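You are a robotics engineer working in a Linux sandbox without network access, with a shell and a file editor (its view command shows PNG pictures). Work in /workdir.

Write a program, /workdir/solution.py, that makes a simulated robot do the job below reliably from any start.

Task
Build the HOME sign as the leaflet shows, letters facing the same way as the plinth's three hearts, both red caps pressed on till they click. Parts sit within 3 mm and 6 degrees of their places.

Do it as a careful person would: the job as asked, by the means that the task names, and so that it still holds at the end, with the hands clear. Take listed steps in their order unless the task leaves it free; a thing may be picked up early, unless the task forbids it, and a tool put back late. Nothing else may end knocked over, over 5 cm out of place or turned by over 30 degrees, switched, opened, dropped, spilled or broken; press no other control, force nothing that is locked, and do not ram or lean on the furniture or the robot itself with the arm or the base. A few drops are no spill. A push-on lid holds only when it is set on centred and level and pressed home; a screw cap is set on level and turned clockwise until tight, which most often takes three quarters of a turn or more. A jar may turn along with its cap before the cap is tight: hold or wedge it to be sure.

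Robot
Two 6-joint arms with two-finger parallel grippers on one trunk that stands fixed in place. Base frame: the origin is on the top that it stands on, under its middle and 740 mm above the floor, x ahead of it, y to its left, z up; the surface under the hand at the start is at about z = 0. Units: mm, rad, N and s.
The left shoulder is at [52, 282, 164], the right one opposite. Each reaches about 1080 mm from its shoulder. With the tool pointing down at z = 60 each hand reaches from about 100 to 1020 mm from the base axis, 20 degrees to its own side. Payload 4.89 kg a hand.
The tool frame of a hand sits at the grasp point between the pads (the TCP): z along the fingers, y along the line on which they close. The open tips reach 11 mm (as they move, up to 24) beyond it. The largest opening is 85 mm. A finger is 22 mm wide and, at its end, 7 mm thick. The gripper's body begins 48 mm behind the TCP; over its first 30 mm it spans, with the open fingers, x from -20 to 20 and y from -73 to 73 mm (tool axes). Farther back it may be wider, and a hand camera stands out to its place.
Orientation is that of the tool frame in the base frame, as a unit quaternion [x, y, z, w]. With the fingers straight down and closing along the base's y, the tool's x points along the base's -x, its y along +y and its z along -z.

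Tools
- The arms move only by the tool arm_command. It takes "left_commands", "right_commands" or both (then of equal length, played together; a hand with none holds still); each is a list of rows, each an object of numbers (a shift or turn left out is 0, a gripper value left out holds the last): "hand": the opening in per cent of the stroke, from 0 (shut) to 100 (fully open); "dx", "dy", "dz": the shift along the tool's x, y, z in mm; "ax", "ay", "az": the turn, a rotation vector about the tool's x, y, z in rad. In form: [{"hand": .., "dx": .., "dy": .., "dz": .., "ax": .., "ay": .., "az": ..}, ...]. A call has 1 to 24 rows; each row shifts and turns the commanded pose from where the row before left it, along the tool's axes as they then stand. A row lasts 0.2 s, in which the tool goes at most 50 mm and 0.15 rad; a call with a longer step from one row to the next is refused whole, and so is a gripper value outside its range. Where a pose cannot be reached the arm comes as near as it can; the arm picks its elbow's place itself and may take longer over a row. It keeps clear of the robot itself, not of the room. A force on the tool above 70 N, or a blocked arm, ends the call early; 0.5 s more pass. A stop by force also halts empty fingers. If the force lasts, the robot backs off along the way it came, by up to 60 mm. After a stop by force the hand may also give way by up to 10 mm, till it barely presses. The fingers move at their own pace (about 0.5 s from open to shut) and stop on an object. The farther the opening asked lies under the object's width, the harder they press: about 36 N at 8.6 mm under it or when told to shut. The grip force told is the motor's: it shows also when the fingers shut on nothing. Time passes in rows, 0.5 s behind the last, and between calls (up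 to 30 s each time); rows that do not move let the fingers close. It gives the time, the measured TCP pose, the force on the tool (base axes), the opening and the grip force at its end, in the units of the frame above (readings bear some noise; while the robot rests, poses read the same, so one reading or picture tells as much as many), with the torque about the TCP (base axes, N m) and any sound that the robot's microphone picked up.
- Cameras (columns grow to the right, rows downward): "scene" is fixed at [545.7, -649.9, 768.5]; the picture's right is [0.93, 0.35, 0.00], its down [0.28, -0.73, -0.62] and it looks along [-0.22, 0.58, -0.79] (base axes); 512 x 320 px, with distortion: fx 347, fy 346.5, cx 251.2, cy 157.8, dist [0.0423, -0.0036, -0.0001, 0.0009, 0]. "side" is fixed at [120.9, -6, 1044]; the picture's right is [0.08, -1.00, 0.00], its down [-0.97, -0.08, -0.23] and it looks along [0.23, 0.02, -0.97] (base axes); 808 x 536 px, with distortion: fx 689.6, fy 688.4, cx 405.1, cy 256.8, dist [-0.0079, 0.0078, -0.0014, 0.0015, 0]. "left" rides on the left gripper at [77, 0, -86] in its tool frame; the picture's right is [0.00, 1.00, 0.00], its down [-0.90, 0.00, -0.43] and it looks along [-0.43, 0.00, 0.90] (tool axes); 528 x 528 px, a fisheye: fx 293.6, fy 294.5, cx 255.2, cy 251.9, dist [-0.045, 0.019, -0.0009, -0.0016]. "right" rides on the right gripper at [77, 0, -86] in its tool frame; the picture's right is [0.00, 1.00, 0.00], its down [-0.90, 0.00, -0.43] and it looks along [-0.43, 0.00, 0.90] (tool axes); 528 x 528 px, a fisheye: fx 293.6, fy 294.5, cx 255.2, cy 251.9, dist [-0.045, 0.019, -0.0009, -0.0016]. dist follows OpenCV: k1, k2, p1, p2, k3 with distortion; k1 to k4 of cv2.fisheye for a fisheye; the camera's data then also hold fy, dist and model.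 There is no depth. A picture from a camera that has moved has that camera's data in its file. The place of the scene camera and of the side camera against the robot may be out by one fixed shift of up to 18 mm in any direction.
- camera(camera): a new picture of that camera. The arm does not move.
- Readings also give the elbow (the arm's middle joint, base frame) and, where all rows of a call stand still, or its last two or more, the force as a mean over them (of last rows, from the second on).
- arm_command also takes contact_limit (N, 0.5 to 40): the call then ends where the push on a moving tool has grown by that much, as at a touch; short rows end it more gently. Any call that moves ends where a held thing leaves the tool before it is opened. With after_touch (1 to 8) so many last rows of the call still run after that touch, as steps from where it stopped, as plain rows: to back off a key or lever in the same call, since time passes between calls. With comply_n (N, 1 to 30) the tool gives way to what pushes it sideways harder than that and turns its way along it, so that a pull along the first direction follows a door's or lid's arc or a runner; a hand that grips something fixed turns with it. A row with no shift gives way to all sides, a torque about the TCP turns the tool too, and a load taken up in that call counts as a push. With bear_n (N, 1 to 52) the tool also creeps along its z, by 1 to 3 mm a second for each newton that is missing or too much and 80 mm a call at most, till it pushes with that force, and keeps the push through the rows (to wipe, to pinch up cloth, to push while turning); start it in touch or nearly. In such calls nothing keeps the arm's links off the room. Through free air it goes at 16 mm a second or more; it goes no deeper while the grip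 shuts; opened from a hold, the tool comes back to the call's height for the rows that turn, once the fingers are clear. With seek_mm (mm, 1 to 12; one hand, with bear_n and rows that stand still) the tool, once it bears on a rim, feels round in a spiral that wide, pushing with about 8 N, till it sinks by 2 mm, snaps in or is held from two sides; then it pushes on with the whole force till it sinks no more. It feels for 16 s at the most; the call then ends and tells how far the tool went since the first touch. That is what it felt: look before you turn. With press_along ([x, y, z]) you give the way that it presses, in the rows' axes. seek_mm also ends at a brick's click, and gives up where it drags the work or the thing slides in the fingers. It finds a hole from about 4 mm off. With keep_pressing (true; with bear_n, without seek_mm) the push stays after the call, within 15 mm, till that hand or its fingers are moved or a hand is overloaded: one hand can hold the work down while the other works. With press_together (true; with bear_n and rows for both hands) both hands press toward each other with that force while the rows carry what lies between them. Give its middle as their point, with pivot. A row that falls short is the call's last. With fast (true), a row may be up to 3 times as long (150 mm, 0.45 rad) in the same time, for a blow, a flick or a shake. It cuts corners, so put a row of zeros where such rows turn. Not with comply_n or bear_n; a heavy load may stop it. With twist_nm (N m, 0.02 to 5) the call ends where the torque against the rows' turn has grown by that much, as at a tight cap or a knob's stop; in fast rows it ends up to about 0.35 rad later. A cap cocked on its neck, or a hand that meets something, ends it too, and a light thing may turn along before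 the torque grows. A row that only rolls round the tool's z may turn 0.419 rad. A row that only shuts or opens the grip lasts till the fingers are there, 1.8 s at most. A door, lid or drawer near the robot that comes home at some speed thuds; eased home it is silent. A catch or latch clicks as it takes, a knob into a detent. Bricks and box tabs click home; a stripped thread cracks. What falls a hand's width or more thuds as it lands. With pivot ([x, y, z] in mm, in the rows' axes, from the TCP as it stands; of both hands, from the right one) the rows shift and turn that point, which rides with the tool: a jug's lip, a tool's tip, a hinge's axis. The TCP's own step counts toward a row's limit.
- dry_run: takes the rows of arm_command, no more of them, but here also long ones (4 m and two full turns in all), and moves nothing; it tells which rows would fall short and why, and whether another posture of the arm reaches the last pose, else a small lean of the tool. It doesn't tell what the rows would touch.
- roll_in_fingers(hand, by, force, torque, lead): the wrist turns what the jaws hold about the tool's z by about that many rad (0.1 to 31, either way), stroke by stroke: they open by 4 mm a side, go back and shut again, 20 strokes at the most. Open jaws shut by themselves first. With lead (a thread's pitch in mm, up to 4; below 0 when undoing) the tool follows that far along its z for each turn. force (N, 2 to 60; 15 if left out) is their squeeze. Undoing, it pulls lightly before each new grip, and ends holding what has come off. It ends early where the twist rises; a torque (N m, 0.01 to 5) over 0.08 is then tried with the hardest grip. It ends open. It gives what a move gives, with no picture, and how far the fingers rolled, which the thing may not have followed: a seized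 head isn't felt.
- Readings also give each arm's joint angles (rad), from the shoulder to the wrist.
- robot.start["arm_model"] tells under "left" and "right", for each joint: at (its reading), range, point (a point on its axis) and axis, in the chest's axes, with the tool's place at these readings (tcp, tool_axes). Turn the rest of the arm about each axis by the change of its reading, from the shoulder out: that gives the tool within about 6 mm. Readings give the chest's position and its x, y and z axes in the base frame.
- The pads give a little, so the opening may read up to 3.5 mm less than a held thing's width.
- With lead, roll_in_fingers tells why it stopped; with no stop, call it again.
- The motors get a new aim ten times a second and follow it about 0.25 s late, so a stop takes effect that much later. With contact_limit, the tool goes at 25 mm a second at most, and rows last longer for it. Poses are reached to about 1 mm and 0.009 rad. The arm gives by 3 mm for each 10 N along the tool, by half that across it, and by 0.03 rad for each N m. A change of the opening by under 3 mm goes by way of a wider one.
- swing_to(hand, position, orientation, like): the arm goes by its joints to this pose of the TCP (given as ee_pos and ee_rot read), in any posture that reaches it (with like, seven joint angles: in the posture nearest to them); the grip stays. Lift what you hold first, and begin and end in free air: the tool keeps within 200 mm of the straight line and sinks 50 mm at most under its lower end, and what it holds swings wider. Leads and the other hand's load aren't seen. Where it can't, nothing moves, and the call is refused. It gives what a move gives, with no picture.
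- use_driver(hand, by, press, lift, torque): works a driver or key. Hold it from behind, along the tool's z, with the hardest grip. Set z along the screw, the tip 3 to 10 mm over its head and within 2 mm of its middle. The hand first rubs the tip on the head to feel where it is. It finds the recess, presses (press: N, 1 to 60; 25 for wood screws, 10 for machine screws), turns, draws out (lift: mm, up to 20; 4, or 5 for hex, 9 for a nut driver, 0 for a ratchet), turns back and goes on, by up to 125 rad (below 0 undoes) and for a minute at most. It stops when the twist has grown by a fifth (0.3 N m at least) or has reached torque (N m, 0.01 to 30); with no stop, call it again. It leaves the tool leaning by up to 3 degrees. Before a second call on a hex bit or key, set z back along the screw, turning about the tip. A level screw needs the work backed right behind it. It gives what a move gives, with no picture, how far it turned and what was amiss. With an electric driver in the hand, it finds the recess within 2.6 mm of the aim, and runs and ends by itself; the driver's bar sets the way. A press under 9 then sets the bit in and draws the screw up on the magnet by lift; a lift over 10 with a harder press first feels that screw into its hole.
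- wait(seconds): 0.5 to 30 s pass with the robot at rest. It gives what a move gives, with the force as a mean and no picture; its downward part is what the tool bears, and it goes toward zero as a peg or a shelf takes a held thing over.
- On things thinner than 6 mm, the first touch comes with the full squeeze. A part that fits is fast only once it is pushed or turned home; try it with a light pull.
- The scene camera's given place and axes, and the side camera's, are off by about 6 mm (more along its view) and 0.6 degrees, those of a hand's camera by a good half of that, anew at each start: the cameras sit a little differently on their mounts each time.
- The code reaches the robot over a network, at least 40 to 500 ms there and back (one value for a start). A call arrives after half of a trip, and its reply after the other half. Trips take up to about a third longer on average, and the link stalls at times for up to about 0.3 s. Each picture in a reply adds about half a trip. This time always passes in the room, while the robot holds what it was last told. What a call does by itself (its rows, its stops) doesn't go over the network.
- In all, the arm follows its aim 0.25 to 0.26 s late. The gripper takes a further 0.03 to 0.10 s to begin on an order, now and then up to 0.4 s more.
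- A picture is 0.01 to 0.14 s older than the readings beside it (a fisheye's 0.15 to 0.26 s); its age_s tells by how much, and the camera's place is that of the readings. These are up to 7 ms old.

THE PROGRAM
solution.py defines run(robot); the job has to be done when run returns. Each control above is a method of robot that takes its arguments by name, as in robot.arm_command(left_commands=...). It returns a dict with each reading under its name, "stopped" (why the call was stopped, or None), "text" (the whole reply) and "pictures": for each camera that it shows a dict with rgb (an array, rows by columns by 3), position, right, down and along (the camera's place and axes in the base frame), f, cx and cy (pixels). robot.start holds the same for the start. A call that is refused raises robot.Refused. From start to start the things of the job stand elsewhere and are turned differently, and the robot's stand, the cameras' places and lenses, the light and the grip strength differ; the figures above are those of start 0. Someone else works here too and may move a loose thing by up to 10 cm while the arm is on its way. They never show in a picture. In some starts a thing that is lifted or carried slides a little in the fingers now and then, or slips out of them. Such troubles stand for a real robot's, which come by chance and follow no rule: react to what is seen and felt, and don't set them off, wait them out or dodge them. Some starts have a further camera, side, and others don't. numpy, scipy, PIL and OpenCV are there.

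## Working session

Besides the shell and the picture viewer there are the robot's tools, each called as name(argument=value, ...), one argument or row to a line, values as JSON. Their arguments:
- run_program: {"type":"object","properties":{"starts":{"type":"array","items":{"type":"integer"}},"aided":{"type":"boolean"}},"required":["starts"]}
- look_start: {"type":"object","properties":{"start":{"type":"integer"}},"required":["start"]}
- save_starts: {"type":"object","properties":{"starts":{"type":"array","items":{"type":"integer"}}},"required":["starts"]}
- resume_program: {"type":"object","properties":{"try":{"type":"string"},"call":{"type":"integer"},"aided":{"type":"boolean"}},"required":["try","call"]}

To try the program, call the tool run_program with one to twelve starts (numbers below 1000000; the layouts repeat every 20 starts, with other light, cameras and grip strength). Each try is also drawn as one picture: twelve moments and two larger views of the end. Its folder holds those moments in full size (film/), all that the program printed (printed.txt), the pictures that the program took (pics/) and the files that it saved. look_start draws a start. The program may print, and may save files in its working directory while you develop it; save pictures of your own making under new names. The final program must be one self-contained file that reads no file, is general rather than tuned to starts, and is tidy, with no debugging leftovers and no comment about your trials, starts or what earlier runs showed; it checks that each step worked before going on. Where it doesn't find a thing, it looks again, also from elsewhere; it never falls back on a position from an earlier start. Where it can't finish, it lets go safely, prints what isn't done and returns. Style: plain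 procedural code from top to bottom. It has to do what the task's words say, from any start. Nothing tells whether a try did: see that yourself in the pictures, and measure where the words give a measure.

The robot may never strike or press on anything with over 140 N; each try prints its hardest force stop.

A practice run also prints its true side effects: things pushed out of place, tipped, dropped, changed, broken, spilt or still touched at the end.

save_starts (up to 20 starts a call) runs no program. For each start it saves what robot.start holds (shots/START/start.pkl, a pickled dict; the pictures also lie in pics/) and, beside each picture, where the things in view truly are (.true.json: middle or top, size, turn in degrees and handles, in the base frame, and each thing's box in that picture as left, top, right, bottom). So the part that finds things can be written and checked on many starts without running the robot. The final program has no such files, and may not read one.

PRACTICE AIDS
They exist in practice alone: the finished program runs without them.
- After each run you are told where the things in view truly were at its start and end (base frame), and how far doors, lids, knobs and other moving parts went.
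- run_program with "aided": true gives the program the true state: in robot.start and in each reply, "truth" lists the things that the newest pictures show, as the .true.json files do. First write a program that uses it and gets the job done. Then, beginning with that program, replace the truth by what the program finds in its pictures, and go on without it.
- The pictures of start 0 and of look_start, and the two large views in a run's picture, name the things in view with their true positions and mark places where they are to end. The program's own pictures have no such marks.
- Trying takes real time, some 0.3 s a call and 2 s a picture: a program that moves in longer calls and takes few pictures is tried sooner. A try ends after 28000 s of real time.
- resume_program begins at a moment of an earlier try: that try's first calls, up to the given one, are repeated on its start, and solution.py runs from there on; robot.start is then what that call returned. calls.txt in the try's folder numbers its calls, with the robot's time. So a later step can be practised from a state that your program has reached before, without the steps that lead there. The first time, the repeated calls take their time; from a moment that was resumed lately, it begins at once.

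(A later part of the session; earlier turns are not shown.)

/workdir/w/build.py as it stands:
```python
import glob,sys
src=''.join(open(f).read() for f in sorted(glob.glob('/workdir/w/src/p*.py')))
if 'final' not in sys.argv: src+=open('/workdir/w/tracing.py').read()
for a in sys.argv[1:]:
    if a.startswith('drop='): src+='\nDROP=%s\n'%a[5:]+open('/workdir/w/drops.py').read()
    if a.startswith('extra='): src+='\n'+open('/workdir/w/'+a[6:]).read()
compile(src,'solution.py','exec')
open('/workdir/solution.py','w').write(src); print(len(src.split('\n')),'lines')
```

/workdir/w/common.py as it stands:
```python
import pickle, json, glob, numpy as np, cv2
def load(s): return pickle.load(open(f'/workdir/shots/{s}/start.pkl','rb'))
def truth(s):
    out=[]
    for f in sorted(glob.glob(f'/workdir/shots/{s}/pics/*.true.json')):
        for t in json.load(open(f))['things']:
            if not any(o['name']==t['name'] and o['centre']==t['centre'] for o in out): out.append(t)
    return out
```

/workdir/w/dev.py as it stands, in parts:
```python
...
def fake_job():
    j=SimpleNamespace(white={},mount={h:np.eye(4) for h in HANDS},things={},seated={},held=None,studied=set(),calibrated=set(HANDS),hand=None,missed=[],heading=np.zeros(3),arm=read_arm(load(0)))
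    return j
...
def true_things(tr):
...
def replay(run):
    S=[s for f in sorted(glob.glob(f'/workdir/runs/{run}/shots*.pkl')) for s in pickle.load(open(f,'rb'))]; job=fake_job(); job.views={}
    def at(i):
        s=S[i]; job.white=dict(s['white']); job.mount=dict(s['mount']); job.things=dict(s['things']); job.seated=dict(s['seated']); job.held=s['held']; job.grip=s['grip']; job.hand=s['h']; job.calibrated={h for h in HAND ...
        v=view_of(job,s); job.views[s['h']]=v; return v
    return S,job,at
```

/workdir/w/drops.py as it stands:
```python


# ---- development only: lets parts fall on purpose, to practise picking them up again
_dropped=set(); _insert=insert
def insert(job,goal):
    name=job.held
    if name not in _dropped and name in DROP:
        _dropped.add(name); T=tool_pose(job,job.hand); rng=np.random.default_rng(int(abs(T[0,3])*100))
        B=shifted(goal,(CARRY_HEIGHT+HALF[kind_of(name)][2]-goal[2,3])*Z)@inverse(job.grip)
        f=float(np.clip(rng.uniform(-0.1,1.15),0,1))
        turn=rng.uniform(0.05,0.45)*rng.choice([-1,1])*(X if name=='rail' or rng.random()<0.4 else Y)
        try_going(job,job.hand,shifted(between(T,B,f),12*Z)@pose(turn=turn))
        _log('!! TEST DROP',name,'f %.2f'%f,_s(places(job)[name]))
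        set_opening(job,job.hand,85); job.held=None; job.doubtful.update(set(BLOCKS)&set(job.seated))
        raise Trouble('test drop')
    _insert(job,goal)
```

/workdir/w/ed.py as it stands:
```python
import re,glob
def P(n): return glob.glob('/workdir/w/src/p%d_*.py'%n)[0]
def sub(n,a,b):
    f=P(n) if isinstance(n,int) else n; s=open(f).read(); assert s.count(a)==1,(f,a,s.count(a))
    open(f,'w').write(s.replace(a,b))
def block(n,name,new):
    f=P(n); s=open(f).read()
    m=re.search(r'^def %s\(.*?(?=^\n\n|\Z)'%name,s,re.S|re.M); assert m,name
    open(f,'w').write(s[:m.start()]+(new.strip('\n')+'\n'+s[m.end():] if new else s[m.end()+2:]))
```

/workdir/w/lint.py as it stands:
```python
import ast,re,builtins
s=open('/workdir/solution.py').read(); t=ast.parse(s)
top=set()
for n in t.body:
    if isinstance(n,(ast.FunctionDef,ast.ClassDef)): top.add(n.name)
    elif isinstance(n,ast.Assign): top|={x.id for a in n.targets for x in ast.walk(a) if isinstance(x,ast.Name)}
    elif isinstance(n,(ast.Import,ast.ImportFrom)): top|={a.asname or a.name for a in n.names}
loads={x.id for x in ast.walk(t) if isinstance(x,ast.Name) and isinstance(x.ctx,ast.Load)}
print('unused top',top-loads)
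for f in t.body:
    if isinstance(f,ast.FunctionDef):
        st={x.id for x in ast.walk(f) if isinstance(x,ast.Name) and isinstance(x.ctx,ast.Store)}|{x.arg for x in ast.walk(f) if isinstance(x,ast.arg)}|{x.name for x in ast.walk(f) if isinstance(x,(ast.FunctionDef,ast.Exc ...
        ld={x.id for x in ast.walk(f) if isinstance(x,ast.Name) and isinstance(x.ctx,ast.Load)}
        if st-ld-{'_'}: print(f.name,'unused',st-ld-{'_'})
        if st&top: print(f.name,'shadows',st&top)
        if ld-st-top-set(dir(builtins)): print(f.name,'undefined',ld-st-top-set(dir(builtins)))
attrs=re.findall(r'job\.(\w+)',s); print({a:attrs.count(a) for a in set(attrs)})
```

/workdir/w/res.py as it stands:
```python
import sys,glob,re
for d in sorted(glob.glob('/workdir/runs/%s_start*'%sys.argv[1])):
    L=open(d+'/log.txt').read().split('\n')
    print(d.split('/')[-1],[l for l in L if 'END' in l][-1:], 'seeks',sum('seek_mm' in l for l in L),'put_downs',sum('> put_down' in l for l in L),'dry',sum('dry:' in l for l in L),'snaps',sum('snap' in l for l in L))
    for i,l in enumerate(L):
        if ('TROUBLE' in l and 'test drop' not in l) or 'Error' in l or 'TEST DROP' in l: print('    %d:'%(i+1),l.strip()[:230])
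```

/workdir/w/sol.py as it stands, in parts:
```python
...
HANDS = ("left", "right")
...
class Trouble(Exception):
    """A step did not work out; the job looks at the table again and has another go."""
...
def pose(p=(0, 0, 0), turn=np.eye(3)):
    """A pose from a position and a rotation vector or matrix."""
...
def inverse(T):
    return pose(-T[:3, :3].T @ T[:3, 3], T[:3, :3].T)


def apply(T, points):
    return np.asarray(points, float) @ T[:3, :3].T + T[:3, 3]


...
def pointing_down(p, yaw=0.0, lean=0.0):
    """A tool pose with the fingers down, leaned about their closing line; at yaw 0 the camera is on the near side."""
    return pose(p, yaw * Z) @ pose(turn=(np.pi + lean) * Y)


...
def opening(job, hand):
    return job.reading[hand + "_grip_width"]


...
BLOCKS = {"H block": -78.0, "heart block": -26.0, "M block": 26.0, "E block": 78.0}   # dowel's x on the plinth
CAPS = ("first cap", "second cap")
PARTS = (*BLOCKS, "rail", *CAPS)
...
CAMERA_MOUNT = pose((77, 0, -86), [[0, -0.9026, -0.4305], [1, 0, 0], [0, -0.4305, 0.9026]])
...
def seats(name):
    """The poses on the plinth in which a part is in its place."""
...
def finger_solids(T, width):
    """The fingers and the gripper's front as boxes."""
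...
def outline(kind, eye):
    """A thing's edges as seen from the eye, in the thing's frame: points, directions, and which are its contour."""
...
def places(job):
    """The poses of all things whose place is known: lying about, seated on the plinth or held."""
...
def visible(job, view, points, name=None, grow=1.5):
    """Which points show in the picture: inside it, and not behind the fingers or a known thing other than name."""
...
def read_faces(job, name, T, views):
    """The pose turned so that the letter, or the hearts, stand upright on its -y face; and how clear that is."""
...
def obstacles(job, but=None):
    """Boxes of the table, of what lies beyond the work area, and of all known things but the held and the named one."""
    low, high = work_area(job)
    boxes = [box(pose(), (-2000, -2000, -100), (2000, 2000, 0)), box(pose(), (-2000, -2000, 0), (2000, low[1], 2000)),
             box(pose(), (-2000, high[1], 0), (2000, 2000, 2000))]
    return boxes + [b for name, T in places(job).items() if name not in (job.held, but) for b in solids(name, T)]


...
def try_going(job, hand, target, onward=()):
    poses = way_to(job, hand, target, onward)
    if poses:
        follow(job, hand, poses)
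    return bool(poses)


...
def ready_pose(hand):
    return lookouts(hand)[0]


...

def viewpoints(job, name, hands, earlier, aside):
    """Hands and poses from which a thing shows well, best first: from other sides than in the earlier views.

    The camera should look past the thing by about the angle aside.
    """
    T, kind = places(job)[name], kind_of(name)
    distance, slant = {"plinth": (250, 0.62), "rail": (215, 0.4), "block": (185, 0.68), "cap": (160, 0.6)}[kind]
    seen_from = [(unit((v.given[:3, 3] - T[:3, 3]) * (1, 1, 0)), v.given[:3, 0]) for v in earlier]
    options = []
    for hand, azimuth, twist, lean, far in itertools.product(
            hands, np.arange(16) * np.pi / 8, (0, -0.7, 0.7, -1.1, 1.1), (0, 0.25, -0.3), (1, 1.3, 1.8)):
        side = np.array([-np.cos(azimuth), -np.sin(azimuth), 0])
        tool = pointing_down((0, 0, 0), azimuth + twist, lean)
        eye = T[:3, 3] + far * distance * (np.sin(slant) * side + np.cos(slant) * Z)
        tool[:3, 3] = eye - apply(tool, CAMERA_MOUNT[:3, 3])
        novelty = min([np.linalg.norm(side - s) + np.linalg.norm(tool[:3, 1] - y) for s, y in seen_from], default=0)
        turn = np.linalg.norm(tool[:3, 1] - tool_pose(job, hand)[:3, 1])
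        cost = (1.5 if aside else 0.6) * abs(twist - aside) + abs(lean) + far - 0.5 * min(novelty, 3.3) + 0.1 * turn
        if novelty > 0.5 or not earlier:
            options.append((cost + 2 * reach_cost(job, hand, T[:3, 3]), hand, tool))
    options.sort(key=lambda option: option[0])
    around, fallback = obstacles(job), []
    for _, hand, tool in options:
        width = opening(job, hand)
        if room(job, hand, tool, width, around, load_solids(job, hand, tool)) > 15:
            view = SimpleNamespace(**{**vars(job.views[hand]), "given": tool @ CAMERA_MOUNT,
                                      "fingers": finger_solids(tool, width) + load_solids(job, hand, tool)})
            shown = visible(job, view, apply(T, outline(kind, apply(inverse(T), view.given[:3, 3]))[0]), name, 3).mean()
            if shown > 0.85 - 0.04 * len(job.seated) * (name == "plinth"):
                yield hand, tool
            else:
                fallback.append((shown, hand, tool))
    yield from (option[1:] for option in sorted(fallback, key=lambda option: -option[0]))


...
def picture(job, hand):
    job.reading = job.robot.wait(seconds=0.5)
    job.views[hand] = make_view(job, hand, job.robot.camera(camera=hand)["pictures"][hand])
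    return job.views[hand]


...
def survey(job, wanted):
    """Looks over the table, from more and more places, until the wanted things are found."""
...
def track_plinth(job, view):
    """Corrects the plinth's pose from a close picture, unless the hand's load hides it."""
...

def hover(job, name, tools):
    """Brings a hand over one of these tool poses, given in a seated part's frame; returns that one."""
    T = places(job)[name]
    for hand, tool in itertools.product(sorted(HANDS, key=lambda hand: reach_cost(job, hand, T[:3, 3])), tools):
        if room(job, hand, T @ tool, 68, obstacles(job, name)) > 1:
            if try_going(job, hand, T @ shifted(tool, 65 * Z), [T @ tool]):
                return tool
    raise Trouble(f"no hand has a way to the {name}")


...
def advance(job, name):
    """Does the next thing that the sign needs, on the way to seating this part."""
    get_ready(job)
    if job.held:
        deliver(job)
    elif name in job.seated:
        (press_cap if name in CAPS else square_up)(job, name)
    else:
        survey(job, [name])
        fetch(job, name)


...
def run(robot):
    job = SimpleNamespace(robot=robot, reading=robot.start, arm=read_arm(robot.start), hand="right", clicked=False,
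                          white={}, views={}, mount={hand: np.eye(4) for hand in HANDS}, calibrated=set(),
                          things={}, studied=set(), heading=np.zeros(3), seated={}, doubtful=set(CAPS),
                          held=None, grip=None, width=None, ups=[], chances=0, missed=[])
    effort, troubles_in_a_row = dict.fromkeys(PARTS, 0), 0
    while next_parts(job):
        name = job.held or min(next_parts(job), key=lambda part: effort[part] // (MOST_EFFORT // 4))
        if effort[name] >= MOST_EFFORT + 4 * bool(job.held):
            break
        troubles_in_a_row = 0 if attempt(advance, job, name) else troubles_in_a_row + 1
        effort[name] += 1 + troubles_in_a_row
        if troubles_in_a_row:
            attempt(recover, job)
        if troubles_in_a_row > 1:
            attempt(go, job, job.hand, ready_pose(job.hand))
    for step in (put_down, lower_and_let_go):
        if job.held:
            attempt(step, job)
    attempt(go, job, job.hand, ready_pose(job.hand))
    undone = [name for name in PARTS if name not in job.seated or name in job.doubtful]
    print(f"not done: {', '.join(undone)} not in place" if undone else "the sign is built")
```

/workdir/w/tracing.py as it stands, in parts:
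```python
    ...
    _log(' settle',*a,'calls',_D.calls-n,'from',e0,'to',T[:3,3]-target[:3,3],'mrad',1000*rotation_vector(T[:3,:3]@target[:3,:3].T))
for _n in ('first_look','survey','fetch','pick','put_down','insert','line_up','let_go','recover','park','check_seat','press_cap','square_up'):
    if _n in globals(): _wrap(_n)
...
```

View /workdir/w/a.png

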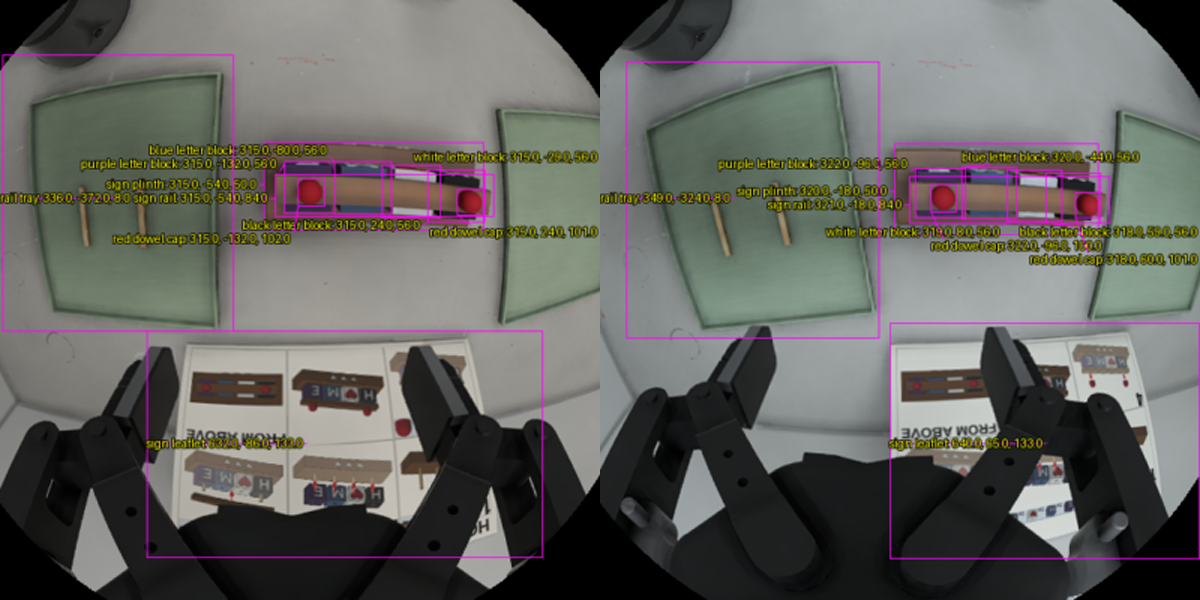

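```bash
cd /workdir/w; cp -r src src_020; cp ../solution.py final_020.py
cat > e.py <<'EOF'
from ed import *
sub(6,'''def hover(job, name, tools):''','''def proofread(job):
    """Reads the seated letters from the front; a block that doesn't read right counts as lying about again."""
    plinth = job.things["plinth"]
    fronts = ((hand, tool) for hand, tool in viewpoints(job, "plinth", HANDS, [], 0)
              if (inverse(plinth) @ tool @ CAMERA_MOUNT)[1, 3] < -130)
    job.proofread = True
    if not any(try_going(job, hand, tool) for hand, tool in itertools.islice(fronts, 12)):
        raise Trouble("no hand gets a view of the letters")
    view = picture(job, job.hand)
    track_plinth(job, view)
    for name in BLOCKS:
        expected = places(job)[name]
        T, clearness = read_faces(job, name, expected, [view])
        upright = T[2, 2] > 0.7 or name == "H block"
        if clearness < 4 or T[:3, 1] @ expected[:3, 1] < 0.7 or not upright:
            job.things[name] = T
            del job.seated[name]


def hover(job, name, tools):''')
sub(7,'''    else:
        survey(job, [name])''','''    elif name == "rail" and not job.proofread:
        proofread(job)
    else:
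        survey(job, [name])''')
sub(7,'chances=0, missed=[])','chances=0, missed=[], proofread=False)')
sub('/workdir/w/tracing.py',"'square_up')","'square_up','proofread')")
EOF
python3 e.py; python3 build.py final; python3 lint.py | head -3; awk 'length>120' src/*.py
cat > t26.py <<'EOF'
# offline: is there a front view of the four seated blocks in every layout, and are all four faces in sight?
from dev import *
import sol
S,job0,at=replay('019_start140'); v0=at(20)
def set_tool(job,h,T,w=85):
    job.reading.update({h+'_ee_pos':T[:3,3],h+'_ee_rot':Rotation.from_matrix(T[:3,:3]).as_quat(),h+'_grip_width':w})
for s in range(20):
    job=fake_job(); job.reading={}; job.hand='left'; job.views={h:SimpleNamespace(**{**vars(v0),'hand':h}) for h in HANDS}
    for h in HANDS: set_tool(job,h,ready_pose(h))
    job.things=true_things(truth(s))
    for m in BLOCKS: job.things.pop(m,None); job.seated[m]=seats(m)[0]
    plinth=job.things['plinth']; t=time.time(); out=[]
    for hand,tool in itertools.islice(((h,T) for h,T in viewpoints(job,'plinth',HANDS,[],0) if (inverse(plinth)@T@CAMERA_MOUNT)[1,3]<-130),3):
        view=SimpleNamespace(**{**vars(job.views[hand]),'given':tool@CAMERA_MOUNT,'fingers':finger_solids(tool,85)})
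        g=np.array(list(itertools.product(np.arange(-18,19,2),[-22],np.arange(-18,19,2))),float)
        out.append('%s%s %s'%(hand[0],(inverse(plinth)@view.given)[:3,3].round(),[round(float(visible(job,view,apply(places(job)[n],g),n).mean()),1) for n in BLOCKS]))
    print(s,plinth[:2,3],round(np.degrees(np.arctan2(plinth[1,0],plinth[0,0]))),*out,'%.1fs'%(time.time()-t))
EOF
python3 t26.py
```

```text
1705 lines
unused top {'run'}
{'things': 46, 'robot': 7, 'arm': 6, 'clicked': 9, 'studied': 10, 'hand': 44, 'ups': 2, 'grip': 14, 'chances': 5, 'mount': 7, 'reading': 10, 'heading': 2, 'views': 3, 'width': 7, 'white': 3, 'proofread': 2, 'doubtful': 8, 'calibrated': 6, 'held': 27, 'seated': 16, 'missed': 4}
0 [315. -43.] -90 l[ 185. -185.  366.] [1.0, 1.0, 1.0, 1.0] l[ 185. -185.  366.] [1.0, 1.0, 1.0, 1.0] r[-185. -185.  366.] [1.0, 1.0, 1.0, 1.0] 11.8s
1 [ 315. -105.] -90 l[  -0. -261.  366.] [1.0, 1.0, 1.0, 1.0] l[  -0. -261.  366.] [1.0, 1.0, 1.0, 1.0] r[  -0. -261.  366.] [1.0, 1.0, 1.0, 1.0] 12.9s
2 [ 312. -212.] -91 r[   5. -261.  366.] [1.0, 1.0, 1.0, 1.0] l[   5. -261.  366.] [1.0, 1.0, 1.0, 1.0] r[   5. -261.  366.] [1.0, 1.0, 1.0, 1.0] 11.4s
3 [224. -92.] -4 l[-172. -197.  366.] [1.0, 1.0, 1.0, 1.0] l[ 197. -172.  366.] [1.0, 1.0, 1.0, 1.0] l[-172. -197.  366.] [1.0, 1.0, 1.0, 1.0] 10.8s
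4 [336.   3.] -77 l[-222. -139.  366.] [1.0, 1.0, 1.0, 1.0] l[-222. -139.  366.] [1.0, 1.0, 1.0, 1.0] r[-222. -139.  366.] [1.0, 1.0, 1.0, 1.0] 12.7s
5 [ 277. -147.] 24 l[-190. -180.  366.] [1.0, 1.0, 1.0, 1.0] l[ 180. -190.  366.] [1.0, 1.0, 1.0, 1.0] r[-190. -180.  366.] [1.0, 1.0, 1.0, 1.0] 13.3s
6 [246. -52.] 8 l[-209. -157.  366.] [1.0, 1.0, 1.0, 1.0] l[-209. -157.  366.] [1.0, 1.0, 1.0, 1.0] l[-209. -157.  366.] [1.0, 1.0, 1.0, 1.0] 13.0s
7 [ 368. -110.] -12 l[-215. -148.  366.] [1.0, 1.0, 1.0, 1.0] r[-215. -148.  366.] [1.0, 1.0, 1.0, 1.0] l[-215. -148.  366.] [1.0, 1.0, 1.0, 1.0] 14.3s
8 [386.  40.] 3 l[-194. -175.  366.] [1.0, 1.0, 1.0, 1.0] l[-194. -175.  366.] [1.0, 1.0, 1.0, 1.0] r[-194. -175.  366.] [1.0, 1.0, 1.0, 1.0] 13.9s
9 [ 191. -182.] 163 l[-202. -166.  366.] [1.0, 1.0, 1.0, 1.0] l[-202. -166.  366.] [1.0, 1.0, 1.0, 1.0] l[-202. -166.  366.] [1.0, 1.0, 1.0, 1.0] 10.8s
10 [214. -90.] 50 l[-200. -168.  366.] [1.0, 1.0, 1.0, 1.0] l[ 168. -200.  366.] [1.0, 1.0, 1.0, 1.0] r[-200. -168.  366.] [1.0, 1.0, 1.0, 1.0] 11.9s
11 [ 145. -220.] 141 l[-203. -165.  366.] [1.0, 1.0, 1.0, 1.0] l[-203. -165.  366.] [1.0, 1.0, 1.0, 1.0] l[-203. -165.  366.] [1.0, 1.0, 1.0, 1.0] 9.6s
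12 [ 191. -100.] 121 l[-210. -156.  366.] [1.0, 1.0, 1.0, 1.0] r[-210. -156.  366.] [1.0, 1.0, 1.0, 1.0] l[-210. -156.  366.] [1.0, 1.0, 1.0, 1.0] 10.6s
13 [ 376. -133.] 153 l[ 199. -170.  366.] [1.0, 1.0, 1.0, 1.0] l[-170. -199.  366.] [1.0, 1.0, 1.0, 1.0] r[ 199. -170.  366.] [1.0, 1.0, 1.0, 1.0] 9.4s
14 [ 265. -105.] -90 l[  -0. -261.  366.] [1.0, 1.0, 1.0, 1.0] l[  -0. -261.  366.] [1.0, 1.0, 1.0, 1.0] r[  -0. -261.  366.] [1.0, 1.0, 1.0, 1.0] 11.1s
15 [432.  -4.] 114 l[ 180. -190.  366.] [1.0, 1.0, 1.0, 1.0] l[-190. -180.  366.] [1.0, 1.0, 1.0, 1.0] l[ 180. -190.  366.] [1.0, 1.0, 1.0, 1.0] 11.2s
16 [322. 236.] -11 l[ 217. -146.  366.] [1.0, 1.0, 1.0, 1.0] l[ 217. -146.  366.] [1.0, 1.0, 1.0, 1.0] l[ 217. -146.  366.] [1.0, 1.0, 1.0, 1.0] 10.2s
17 [ 243. -173.] -180 l[  -0. -261.  366.] [1.0, 1.0, 1.0, 1.0] r[  -0. -261.  366.] [1.0, 1.0, 1.0, 1.0] r[  -0. -261.  366.] [1.0, 1.0, 1.0, 1.0] 11.3s
18 [315. -55.] -90 l[ 185. -185.  366.] [1.0, 1.0, 1.0, 1.0] l[-185. -185.  366.] [1.0, 1.0, 1.0, 1.0] l[ 185. -185.  366.] [1.0, 1.0, 1.0, 1.0] 13.9s
19 [320. -18.] -89 l[ 182. -188.  366.] [1.0, 1.0, 1.0, 1.0] l[-188. -182.  366.] [1.0, 1.0, 1.0, 1.0] l[ 182. -188.  366.] [1.0, 1.0, 1.0, 1.0] 13.2s
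```

```bash
cd /workdir/w; cat > t27.py <<'EOF'
from dev import *
import sol
S,job0,at=replay('019_start140'); v0=at(20)
for n in range(8):
    job=fake_job(); job.things=true_things(truth(0)); job.seated={}
    for m in PARTS[:n]: job.things.pop(m,None); job.seated[m]=seats(m)[0 if m!='second cap' else 30]
    T=job.things['plinth']; out=[]
    for far in (1,1.3,1.8):
        r=[]
        for az in np.arange(16)*np.pi/8:
            side=np.array([-np.cos(az),-np.sin(az),0]); tool=pointing_down((0,0,0),az,0)
            tool[:3,3]=T[:3,3]+far*250*(np.sin(.62)*side+np.cos(.62)*Z)-apply(tool,CAMERA_MOUNT[:3,3])
            view=SimpleNamespace(**{**vars(v0),'given':tool@CAMERA_MOUNT,'fingers':finger_solids(tool,85)})
            r.append(visible(job,view,apply(T,outline('plinth',apply(inverse(T),view.given[:3,3]))[0]),'plinth',3).mean())
        out.append(np.array(r)[[0,1,2,4,8]])
    print(n,round(0.85-0.04*n,2),*out)
EOF
python3 t27.py
```

```text
0 0.85 [0.64 0.67 0.81 0.93 0.64] [0.84 0.85 0.96 1.   0.84] [1. 1. 1. 1. 1.]
1 0.81 [0.63 0.6  0.67 0.82 0.63] [0.74 0.73 0.82 0.87 0.74] [0.89 0.86 0.86 0.88 0.89]
2 0.77 [0.53 0.5  0.57 0.75 0.53] [0.65 0.63 0.72 0.81 0.65] [0.79 0.77 0.77 0.82 0.79]
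3 0.73 [0.42 0.4  0.48 0.69 0.42] [0.54 0.53 0.62 0.75 0.54] [0.69 0.67 0.67 0.75 0.69]
4 0.69 [0.41 0.38 0.38 0.61 0.41] [0.46 0.44 0.51 0.67 0.46] [0.59 0.56 0.57 0.68 0.59]
5 0.65 [0.41 0.35 0.34 0.59 0.41] [0.44 0.4  0.47 0.62 0.44] [0.51 0.51 0.53 0.63 0.51]
6 0.61 [0.41 0.33 0.34 0.59 0.41] [0.41 0.37 0.44 0.59 0.41] [0.48 0.48 0.5  0.6  0.48]
7 0.57 [0.41 0.33 0.34 0.56 0.41] [0.38 0.35 0.41 0.56 0.38] [0.45 0.45 0.47 0.56 0.45]
```

```bash
cd /workdir/w; cat > e.py <<'EOF'
from ed import *
sub(5,'def viewpoints(job, name, hands, earlier, aside):','def viewpoints(job, name, hands, earlier, aside, marks=None):')
sub(5,'''    The camera should look past the thing by about the angle aside.
''','''    The camera should look past the thing by about the angle aside, and see its outline or else the given marks.
''')
sub(5,'''            shown = visible(job, view, apply(T, outline(kind, apply(inverse(T), view.given[:3, 3]))[0]), name, 3).mean()
            if shown > 0.85 - 0.04 * len(job.seated) * (name == "plinth"):
''','''            points = outline(kind, apply(inverse(T), view.given[:3, 3]))[0] if marks is None else marks
            shown = visible(job, view, apply(T, points), name, 3).mean()
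            if shown > enough:
''')
sub(5,'''    around, fallback = obstacles(job), []
''','''    around, fallback = obstacles(job), []
    enough = 0.99 if marks is not None else 0.85 * 0.91 ** (len(job.seated) * (name == "plinth"))
''')
sub(6,'''    plinth = job.things["plinth"]
    fronts = ((hand, tool) for hand, tool in viewpoints(job, "plinth", HANDS, [], 0)
              if (inverse(plinth) @ tool @ CAMERA_MOUNT)[1, 3] < -130)
''','''    letters = [(x + dx, -26, z) for x in BLOCKS.values() for dx in (-20, 0, 20) for z in (22, 57)]
    fronts = ((hand, tool) for hand, tool in viewpoints(job, "plinth", HANDS, [], 0, letters)
              if (inverse(job.things["plinth"]) @ tool @ CAMERA_MOUNT)[1, 3] < -130)
''')
sub('t26.py',"viewpoints(job,'plinth',HANDS,[],0)","viewpoints(job,'plinth',HANDS,[],0,[(x + dx, -26, z) for x in BLOCKS.values() for dx in (-20, 0, 20) for z in (22, 57)])")
EOF
python3 e.py; python3 build.py final; python3 lint.py | head -3; awk 'length>120' src/*.py; python3 t26.py | cut -c1-200
```

```text
1707 lines
unused top {'run'}
{'reading': 10, 'robot': 7, 'things': 46, 'calibrated': 6, 'arm': 6, 'clicked': 9, 'missed': 4, 'studied': 10, 'grip': 14, 'hand': 44, 'held': 27, 'white': 3, 'chances': 5, 'seated': 16, 'ups': 2, 'doubtful': 8, 'mount': 7, 'heading': 2, 'width': 7, 'proofread': 2, 'views': 3}
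0 [315. -43.] -90 l[  -0. -145.  203.] [1.0, 1.0, 1.0, 1.0] l[  56. -134.  203.] [1.0, 1.0, 1.0, 1.0] l[ -56. -134.  203.] [1.0, 1.0, 1.0, 1.0] 0.3s
1 [ 315. -105.] -90 l[   0. -145.  203.] [1.0, 1.0, 1.0, 1.0] l[  56. -134.  203.] [1.0, 1.0, 1.0, 1.0] l[ -56. -134.  203.] [1.0, 1.0, 1.0, 1.0] 0.3s
2 [ 312. -212.] -91 r[   3. -145.  203.] [1.0, 1.0, 1.0, 1.0] r[  58. -133.  203.] [1.0, 1.0, 1.0, 1.0] r[ -53. -135.  203.] [1.0, 1.0, 1.0, 1.0] 0.3s
3 [224. -92.] -4 l[-124. -143.  265.] [1.0, 1.0, 1.0, 1.0] l[ -46. -138.  203.] [1.0, 1.0, 1.0, 1.0] l[  10. -145.  203.] [1.0, 1.0, 1.0, 1.0] 0.4s
4 [336.   3.] -77 l[ -33. -142.  203.] [1.0, 1.0, 1.0, 1.0] l[  24. -143.  203.] [1.0, 1.0, 1.0, 1.0] l[-110. -154.  265.] [1.0, 1.0, 1.0, 1.0] 0.3s
5 [ 277. -147.] 24 l[ -59. -133.  203.] [1.0, 1.0, 1.0, 1.0] l[  -4. -145.  203.] [1.0, 1.0, 1.0, 1.0] l[  52. -136.  203.] [1.0, 1.0, 1.0, 1.0] 0.4s
6 [246. -52.] 8 l[ -20. -144.  203.] [1.0, 1.0, 1.0, 1.0] l[  36. -141.  203.] [1.0, 1.0, 1.0, 1.0] l[ -20. -144.  203.] [1.0, 1.0, 1.0, 1.0] 0.7s
7 [ 368. -110.] -12 l[ -26. -143.  203.] [1.0, 1.0, 1.0, 1.0] l[  30. -142.  203.] [1.0, 1.0, 1.0, 1.0] l[ 107. -156.  265.] [1.0, 1.0, 1.0, 1.0] 0.6s
8 [386.  40.] 3 l[ -63. -131.  203.] [1.0, 1.0, 1.0, 1.0] l[  -8. -145.  203.] [1.0, 1.0, 1.0, 1.0] l[  48. -137.  203.] [1.0, 1.0, 1.0, 1.0] 0.6s
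9 [ 191. -182.] 163 l[ 120. -146.  265.] [1.0, 1.0, 1.0, 1.0] l[  42. -139.  203.] [1.0, 1.0, 1.0, 1.0] l[ -14. -145.  203.] [1.0, 1.0, 1.0, 1.0] 0.5s
10 [214. -90.] 50 l[ -13. -145.  203.] [1.0, 1.0, 1.0, 1.0] l[  44. -139.  203.] [1.0, 1.0, 1.0, 1.0] l[ 121. -145.  265.] [1.0, 1.0, 1.0, 1.0] 0.6s
11 [ 145. -220.] 141 l[ 119. -147.  265.] [1.0, 1.0, 1.0, 1.0] l[  41. -139.  203.] [1.0, 1.0, 1.0, 1.0] l[ -15. -144.  203.] [1.0, 1.0, 1.0, 1.0] 0.5s
12 [ 191. -100.] 121 l[ 112. -152.  265.] [1.0, 1.0, 1.0, 1.0] l[  35. -141.  203.] [1.0, 1.0, 1.0, 1.0] l[ -21. -144.  203.] [1.0, 1.0, 1.0, 1.0] 0.6s
13 [ 376. -133.] 153 l[  11. -145.  203.] [1.0, 1.0, 1.0, 1.0] l[ -45. -138.  203.] [1.0, 1.0, 1.0, 1.0] l[-123. -144.  265.] [1.0, 1.0, 1.0, 1.0] 0.7s
14 [ 265. -105.] -90 l[   0. -145.  203.] [1.0, 1.0, 1.0, 1.0] l[  56. -134.  203.] [1.0, 1.0, 1.0, 1.0] l[ -56. -134.  203.] [1.0, 1.0, 1.0, 1.0] 0.4s
15 [432.  -4.] 114 l[ 130. -137.  265.] [1.0, 1.0, 1.0, 1.0] l[  52. -136.  203.] [1.0, 1.0, 1.0, 1.0] l[  -4. -145.  203.] [1.0, 1.0, 1.0, 1.0] 0.6s
16 [322. 236.] -11 l[ 104. -157.  265.] [1.0, 1.0, 1.0, 1.0] l[  28. -143.  203.] [1.0, 1.0, 1.0, 1.0] l[ 104. -157.  265.] [1.0, 1.0, 1.0, 1.0] 1.0s
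17 [ 243. -173.] -180 l[ 134. -134.  265.] [1.0, 1.0, 1.0, 1.0] l[  56. -134.  203.] [1.0, 1.0, 1.0, 1.0] l[  -0. -145.  203.] [1.0, 1.0, 1.0, 1.0] 0.5s
18 [315. -55.] -90 l[  -0. -145.  203.] [1.0, 1.0, 1.0, 1.0] l[  56. -134.  203.] [1.0, 1.0, 1.0, 1.0] l[ -56. -134.  203.] [1.0, 1.0, 1.0, 1.0] 0.4s
19 [320. -18.] -89 l[  -3. -145.  203.] [1.0, 1.0, 1.0, 1.0] l[  53. -135.  203.] [1.0, 1.0, 1.0, 1.0] l[ -58. -133.  203.] [1.0, 1.0, 1.0, 1.0] 0.3s
```

```bash
cd /workdir/w; cat > wrong.py <<'EOF'
# ---- development only: seats two blocks the wrong way round, once
_WRONG={'H block':np.pi/2,'M block':np.pi}; _insert=insert; _seats=seats
def seats(name): return [T@pose(turn=_WRONG.get(name,0)*Z) for T in _seats(name)]
def insert(job,goal):
    name=job.held; _insert(job,goal)
    if name in _WRONG: del _WRONG[name]; job.seated[name]=seats(name)[0]
EOF
python3 build.py extra=wrong.py; rm -f ../runs/018_start*/shots*.pkl
```

```text
1807 lines
```

run_program(
  starts=[163,165,166,179],
)

```text
start 163: the program ran to its end; ended at 880 s after 555 calls; force stops 0; side effects: none; picture: runs/021_start163/film.png
truly, at the start (base frame, mm): sign plinth middle [224.0, -92.0, 50.0], turned -4.0 degrees; black letter block middle [470.0, 63.0, 27.0], turned -71.0 degrees; white letter block middle [384.0, 244.0, 27.0], turned 27.0 degrees; blue letter block middle [402.0, 148.0, 27.0], turned 98.0 degrees; purple letter block middle [280.0, 84.0, 27.0], turned -73.0 degrees; sign rail middle [327.0, -370.0, 18.0], turned 162.0 degrees; red dowel cap middle [315.0, -198.0, 10.0], turned -85.0 degrees; red dowel cap middle [201.0, -519.0, 15.0], turned -133.0 degrees; sign leaflet middle [645.0, -125.0, 133.0], turned -90.0 degrees; letter tray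 middle [357.0, 166.0, 8.0], turned -90.0 degrees; rail tray middle [349.0, -427.0, 8.0], turned -95.0 degrees
truly, at the end (base frame, mm): sign plinth middle [224.0, -92.0, 50.0], turned -4.0 degrees; black letter block middle [146.0, -87.0, 56.0], turned -4.0 degrees; white letter block middle [198.0, -91.0, 56.0], turned -4.0 degrees; blue letter block middle [250.0, -94.0, 56.0], turned -4.0 degrees; purple letter block middle [302.0, -99.0, 56.0], turned -4.0 degrees; sign rail middle [223.0, -92.0, 84.0], turned 176.0 degrees; red dowel cap middle [302.0, -98.0, 101.0], turned -87.0 degrees; red dowel cap middle [146.0, -86.0, 101.0], turned -132.0 degrees; sign leaflet middle [645.0, -125.0, 133.0], turned -90.0 degrees; rail tray middle [349.0, -427.0, 8.0], turned -95.0 degrees; letter tray middle [357.0, 166.0, 8.0], turned -90.0 degrees
the sign is built

start 165: the program ran to its end; ended at 1101 s after 588 calls; force stops 0; side effects: none; picture: runs/021_start165/film.png
truly, at the start (base frame, mm): sign plinth middle [277.0, -147.0, 50.0], turned 24.0 degrees; black letter block middle [316.0, 229.0, 27.0], turned -59.0 degrees; white letter block middle [253.0, 141.0, 27.0], turned 21.0 degrees; blue letter block middle [476.0, -159.0, 22.0], turned -125.0 degrees; purple letter block middle [256.0, 286.0, 27.0], turned 81.0 degrees; sign rail middle [425.0, -365.0, 15.0], turned 122.0 degrees; red dowel cap middle [219.0, -348.0, 15.0], turned -174.0 degrees; red dowel cap middle [299.0, -379.0, 15.0], turned 174.0 degrees; sign leaflet middle [638.0, -105.0, 133.0], turned -90.0 degrees; rail tray middle [350.0, -395.0, 8.0], turned -90.0 degrees; letter tray middle [339.0, 209.0, 8.0], turned -103.0 degrees
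truly, at the end (base frame, mm): sign plinth middle [277.0, -147.0, 50.0], turned 24.0 degrees; black letter block middle [205.0, -178.0, 56.0], turned 24.0 degrees; white letter block middle [254.0, -158.0, 56.0], turned 24.0 degrees; blue letter block middle [301.0, -137.0, 56.0], turned 23.0 degrees; purple letter block middle [348.0, -116.0, 56.0], turned 24.0 degrees; sign rail middle [277.0, -147.0, 84.0], turned 24.0 degrees; red dowel cap middle [206.0, -178.0, 100.0], turned -179.0 degrees; red dowel cap middle [349.0, -115.0, 101.0], turned 164.0 degrees; letter tray middle [339.0, 209.0, 8.0], turned -103.0 degrees; sign leaflet middle [638.0, -105.0, 133.0], turned -90.0 degrees
the sign is built

start 166: the program ran to its end; ended at 997 s after 562 calls; force stops 0; side effects: none; picture: runs/021_start166/film.png
truly, at the start (base frame, mm): sign plinth middle [246.0, -52.0, 50.0], turned 8.0 degrees; black letter block middle [402.0, 340.0, 27.0], turned -167.0 degrees; white letter block middle [190.0, 81.0, 22.0], turned -142.0 degrees; blue letter block middle [237.0, 287.0, 27.0], turned -44.0 degrees; purple letter block middle [323.0, 375.0, 27.0], turned -38.0 degrees; sign rail middle [315.0, -388.0, 11.0], turned -179.0 degrees; red dowel cap middle [283.0, -305.0, 15.0], turned -178.0 degrees; red dowel cap middle [500.0, -126.0, 10.0], turned -96.0 degrees; sign leaflet middle [638.0, -5.0, 133.0], turned -90.0 degrees; rail tray middle [331.0, -319.0, 8.0], turned -86.0 degrees; letter tray middle [360.0, 278.0, 8.0], turned -92.0 degrees
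truly, at the end (base frame, mm): sign plinth middle [246.0, -52.0, 50.0], turned 8.0 degrees; black letter block middle [169.0, -63.0, 56.0], turned 8.0 degrees; white letter block middle [221.0, -56.0, 56.0], turned 8.0 degrees; blue letter block middle [272.0, -48.0, 56.0], turned 8.0 degrees; purple letter block middle [324.0, -42.0, 56.0], turned 8.0 degrees; sign rail middle [246.0, -52.0, 84.0], turned -172.0 degrees; red dowel cap middle [169.0, -63.0, 101.0], turned 176.0 degrees; red dowel cap middle [323.0, -42.0, 101.0], turned -93.0 degrees; rail tray middle [331.0, -319.0, 8.0], turned -86.0 degrees; sign leaflet middle [638.0, -5.0, 133.0], turned -90.0 degrees
the sign is built

start 179: the program ran to its end; ended at 1071 s after 582 calls; force stops 0; side effects: none; picture: runs/021_start179/film.png
truly, at the start (base frame, mm): sign plinth middle [320.0, -18.0, 50.0], turned -89.0 degrees; black letter block middle [377.0, 214.0, 27.0], turned -88.0 degrees; white letter block middle [400.0, 289.0, 27.0], turned 85.0 degrees; blue letter block middle [480.0, 64.0, 22.0], turned -44.0 degrees; purple letter block middle [259.0, 359.0, 27.0], turned -117.0 degrees; sign rail middle [144.0, -127.0, 6.0], turned -125.0 degrees; red dowel cap middle [384.0, -395.0, 15.0], turned 20.0 degrees; red dowel cap middle [224.0, 40.0, 10.0], turned 0.0 degrees; sign leaflet middle [640.0, 65.0, 133.0], turned -90.0 degrees; letter tray middle [351.0, 306.0, 8.0], turned -89.0 degrees; rail tray middle [349.0, -324.0, 8.0], turned -83.0 degrees
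truly, at the end (base frame, mm): sign plinth middle [320.0, -18.0, 50.0], turned -89.0 degrees; black letter block middle [319.0, 60.0, 56.0], turned -89.0 degrees; white letter block middle [319.0, 8.0, 56.0], turned -89.0 degrees; blue letter block middle [320.0, -44.0, 56.0], turned -89.0 degrees; purple letter block middle [320.0, -96.0, 56.0], turned -89.0 degrees; sign rail middle [320.0, -17.0, 84.0], turned -89.0 degrees; red dowel cap middle [321.0, -96.0, 101.0], turned 18.0 degrees; red dowel cap middle [318.0, 60.0, 101.0], turned 78.0 degrees; rail tray middle [349.0, -324.0, 8.0], turned -83.0 degrees; sign leaflet middle [640.0, 65.0, 133.0], turned -90.0 degrees
the sign is built
```

```bash
cd /workdir; python3 w/res.py 021; for s in 163 165 166 179; do echo == $s; grep -A6 -E "> proofread" runs/021_start$s/log.txt | cut -c1-150 ; grep -E "^> " runs/021_start$s/log.txt | awk '{printf "%s %s; ",$2,($2=="fetch"?$3:"")}'; echo; done; grep -h "mount" runs/021_start*/log.txt | cut -c1-150
```

```text
021_start163 ['END calls 555 pictures 88 real 669 s robot t 880.1'] seeks 0 put_downs 1 dry 4 snaps 2
    49: !! TROUBLE the H block is not where it was
021_start165 ['END calls 588 pictures 91 real 766 s robot t 1100.5'] seeks 0 put_downs 1 dry 0 snaps 2
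    304: !! TROUBLE the rail did not go onto its dowel
021_start166 ['END calls 562 pictures 86 real 690 s robot t 997.1'] seeks 0 put_downs 1 dry 0 snaps 2
021_start179 ['END calls 582 pictures 94 real 741 s robot t 1071.2'] seeks 0 put_downs 1 dry 2 snaps 2
    317: !! TROUBLE the left hand did not arrive: stopped in row 6 (left hand): the held thing left the tool; the commanded pose is now the measured one
== 163
> proofread   @255
   picture 46 left T(222.2 -139.4 162.7|y-90.2 t17.4)
   faces [T(145.6 -85.8 55.9|y85.7 t0.0),4.33]
   faces [T(197.4 -89.8 55.9|y-4.3 t0.0),40.98]
   faces [T(249.3 -93.7 55.9|y175.7 t0.0),0.00]
   faces [T(301.1 -97.6 55.9|y-4.3 t0.0),2.62]
> fetch  H block  @260
first_look ; calibrate ; calibrate ; study ; fetch H; recover ; fetch H; insert ; fetch heart; insert ; fetch M; insert ; fetch E; insert ; proofread ; fetch H; put_down ; fetch H; insert ; fetch M; insert ; fetch E; fetch rail; insert ; fetch first; insert ; fetch second; insert ; square_up ; square_up ; square_up ; square_up ; 
== 165
> proofread   @253
   picture 43 right T(232.9 -250.9 195.6|y-112.4 t0.3)
   faces [T(205.3 -178.3 56.0|y-156.1 t0.0),0.00]
   faces [T(252.9 -157.2 56.0|y23.9 t0.0),17.60]
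   faces [T(300.4 -136.2 56.0|y-156.1 t0.0),0.00]
   faces [T(348.0 -115.2 55.9|y23.9 t0.0),0.90]
> fetch  H block  @257
first_look ; calibrate ; calibrate ; study ; fetch H; insert ; fetch heart; insert ; fetch M; insert ; fetch E; insert ; proofread ; fetch H; put_down ; fetch H; insert ; fetch M; insert ; fetch E; fetch rail; insert ; recover ; study ; insert ; fetch first; insert ; fetch second; insert ; square_up ; square_up ; square_up ; square_up ; 
== 166
> proofread   @267
   picture 46 left T(263.3 -94.4 163.7|y-67.3 t17.4)
   faces [T(168.9 -63.2 56.0|y-172.2 t0.0),0.00]
   faces [T(220.5 -56.2 56.0|y7.8 t0.0),38.18]
   faces [T(272.0 -49.2 56.0|y-172.2 t0.0),0.00]
   faces [T(323.5 -42.1 55.9|y7.8 t0.0),11.35]
> fetch  H block  @272
first_look ; calibrate ; calibrate ; study ; fetch H; insert ; fetch heart; insert ; fetch M; insert ; fetch E; insert ; proofread ; fetch H; put_down ; fetch H; insert ; fetch M; insert ; fetch rail; insert ; fetch first; insert ; fetch second; insert ; square_up ; square_up ; square_up ; square_up ; 
== 179
> proofread   @261
   picture 45 right T(239.0 -98.1 197.4|y-135.1 t0.2)
   faces [T(318.5 59.2 55.9|y91.0 t0.0),0.00]
   faces [T(319.4 7.2 55.9|y-89.0 t0.0),24.03]
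   faces [T(320.4 -44.8 55.9|y91.0 t0.0),0.00]
   faces [T(321.3 -96.8 55.9|y-89.0 t0.0),18.36]
> fetch  H block  @265
first_look ; calibrate ; calibrate ; study ; fetch H; insert ; fetch heart; insert ; fetch M; insert ; fetch E; insert ; proofread ; fetch H; put_down ; fetch H; insert ; fetch M; insert ; fetch rail; insert ; fetch first; insert ; recover ; square_up ; square_up ; square_up ; square_up ; fetch first; insert ; fetch second; insert ; square_up ; square_up ; square_up ; square_up ; 
 mount [-2.97 -5.16 -0.77] [-2.47 -0.02 -2.94] [0.79, 0.89, 0.82, 0.82, 0.85, 0.92]
 mount [-1.9   4.99 -3.62] [1.83 3.35 1.15] [0.85, 0.94, 0.85, 0.96, 0.84, 0.84]
 mount [-0.04  1.23 -2.49] [-0.99  4.63  8.12] [0.89, 0.91, 0.95, 0.86, 0.81, 0.72]
 mount [0.49 4.86 2.15] [-0.66 -4.22  2.99] [0.88, 0.79, 0.96, 0.88, 0.95, 0.79]
 mount [-0.53  4.27 -0.79] [-3.73  3.81 -2.65] [0.89, 0.84, 0.79, 0.9, 0.88, 0.84]
 mount [-1.65  4.33  3.19] [-7.2   1.77  4.19] [0.96, 0.84, 0.93, 0.91, 0.94, 0.91]
 mount [-0.1   0.63  3.28] [-1.95 -0.9  -0.11] [0.9, 0.9, 0.95, 0.96, 0.75, 0.77]
 mount [ 0.23  3.48 -2.35] [-2.63  0.85  3.95] [0.79, 0.85, 0.94, 0.89, 0.93, 0.83]
```

```bash
cd /workdir/w; cat > e.py <<'EOF'
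from ed import *
sub(6,'''        T, clearness = read_faces(job, name, expected, [view])
        upright = T[2, 2] > 0.7 or name == "H block"
        if clearness < 4 or T[:3, 1] @ expected[:3, 1] < 0.7 or not upright:
''','''        T = read_faces(job, name, expected, [view])[0]
        upright = T[2, 2] > 0.7 or name == "H block"   # an H reads the same upside down
        if T[:3, 1] @ expected[:3, 1] < 0.7 or not upright:
''')
sub('front.py','[-26:]','[-45:]')
EOF
python3 e.py; python3 build.py final; python3 lint.py | head -2; rm -f ../runs/019_start*/shots*.pkl.bak
```

```text
1707 lines
unused top {'run'}
{'calibrated': 6, 'heading': 2, 'seated': 16, 'width': 7, 'studied': 10, 'white': 3, 'ups': 2, 'clicked': 9, 'proofread': 2, 'held': 27, 'views': 3, 'reading': 10, 'arm': 6, 'things': 46, 'doubtful': 8, 'chances': 5, 'missed': 4, 'mount': 7, 'robot': 7, 'hand': 44, 'grip': 14}
```

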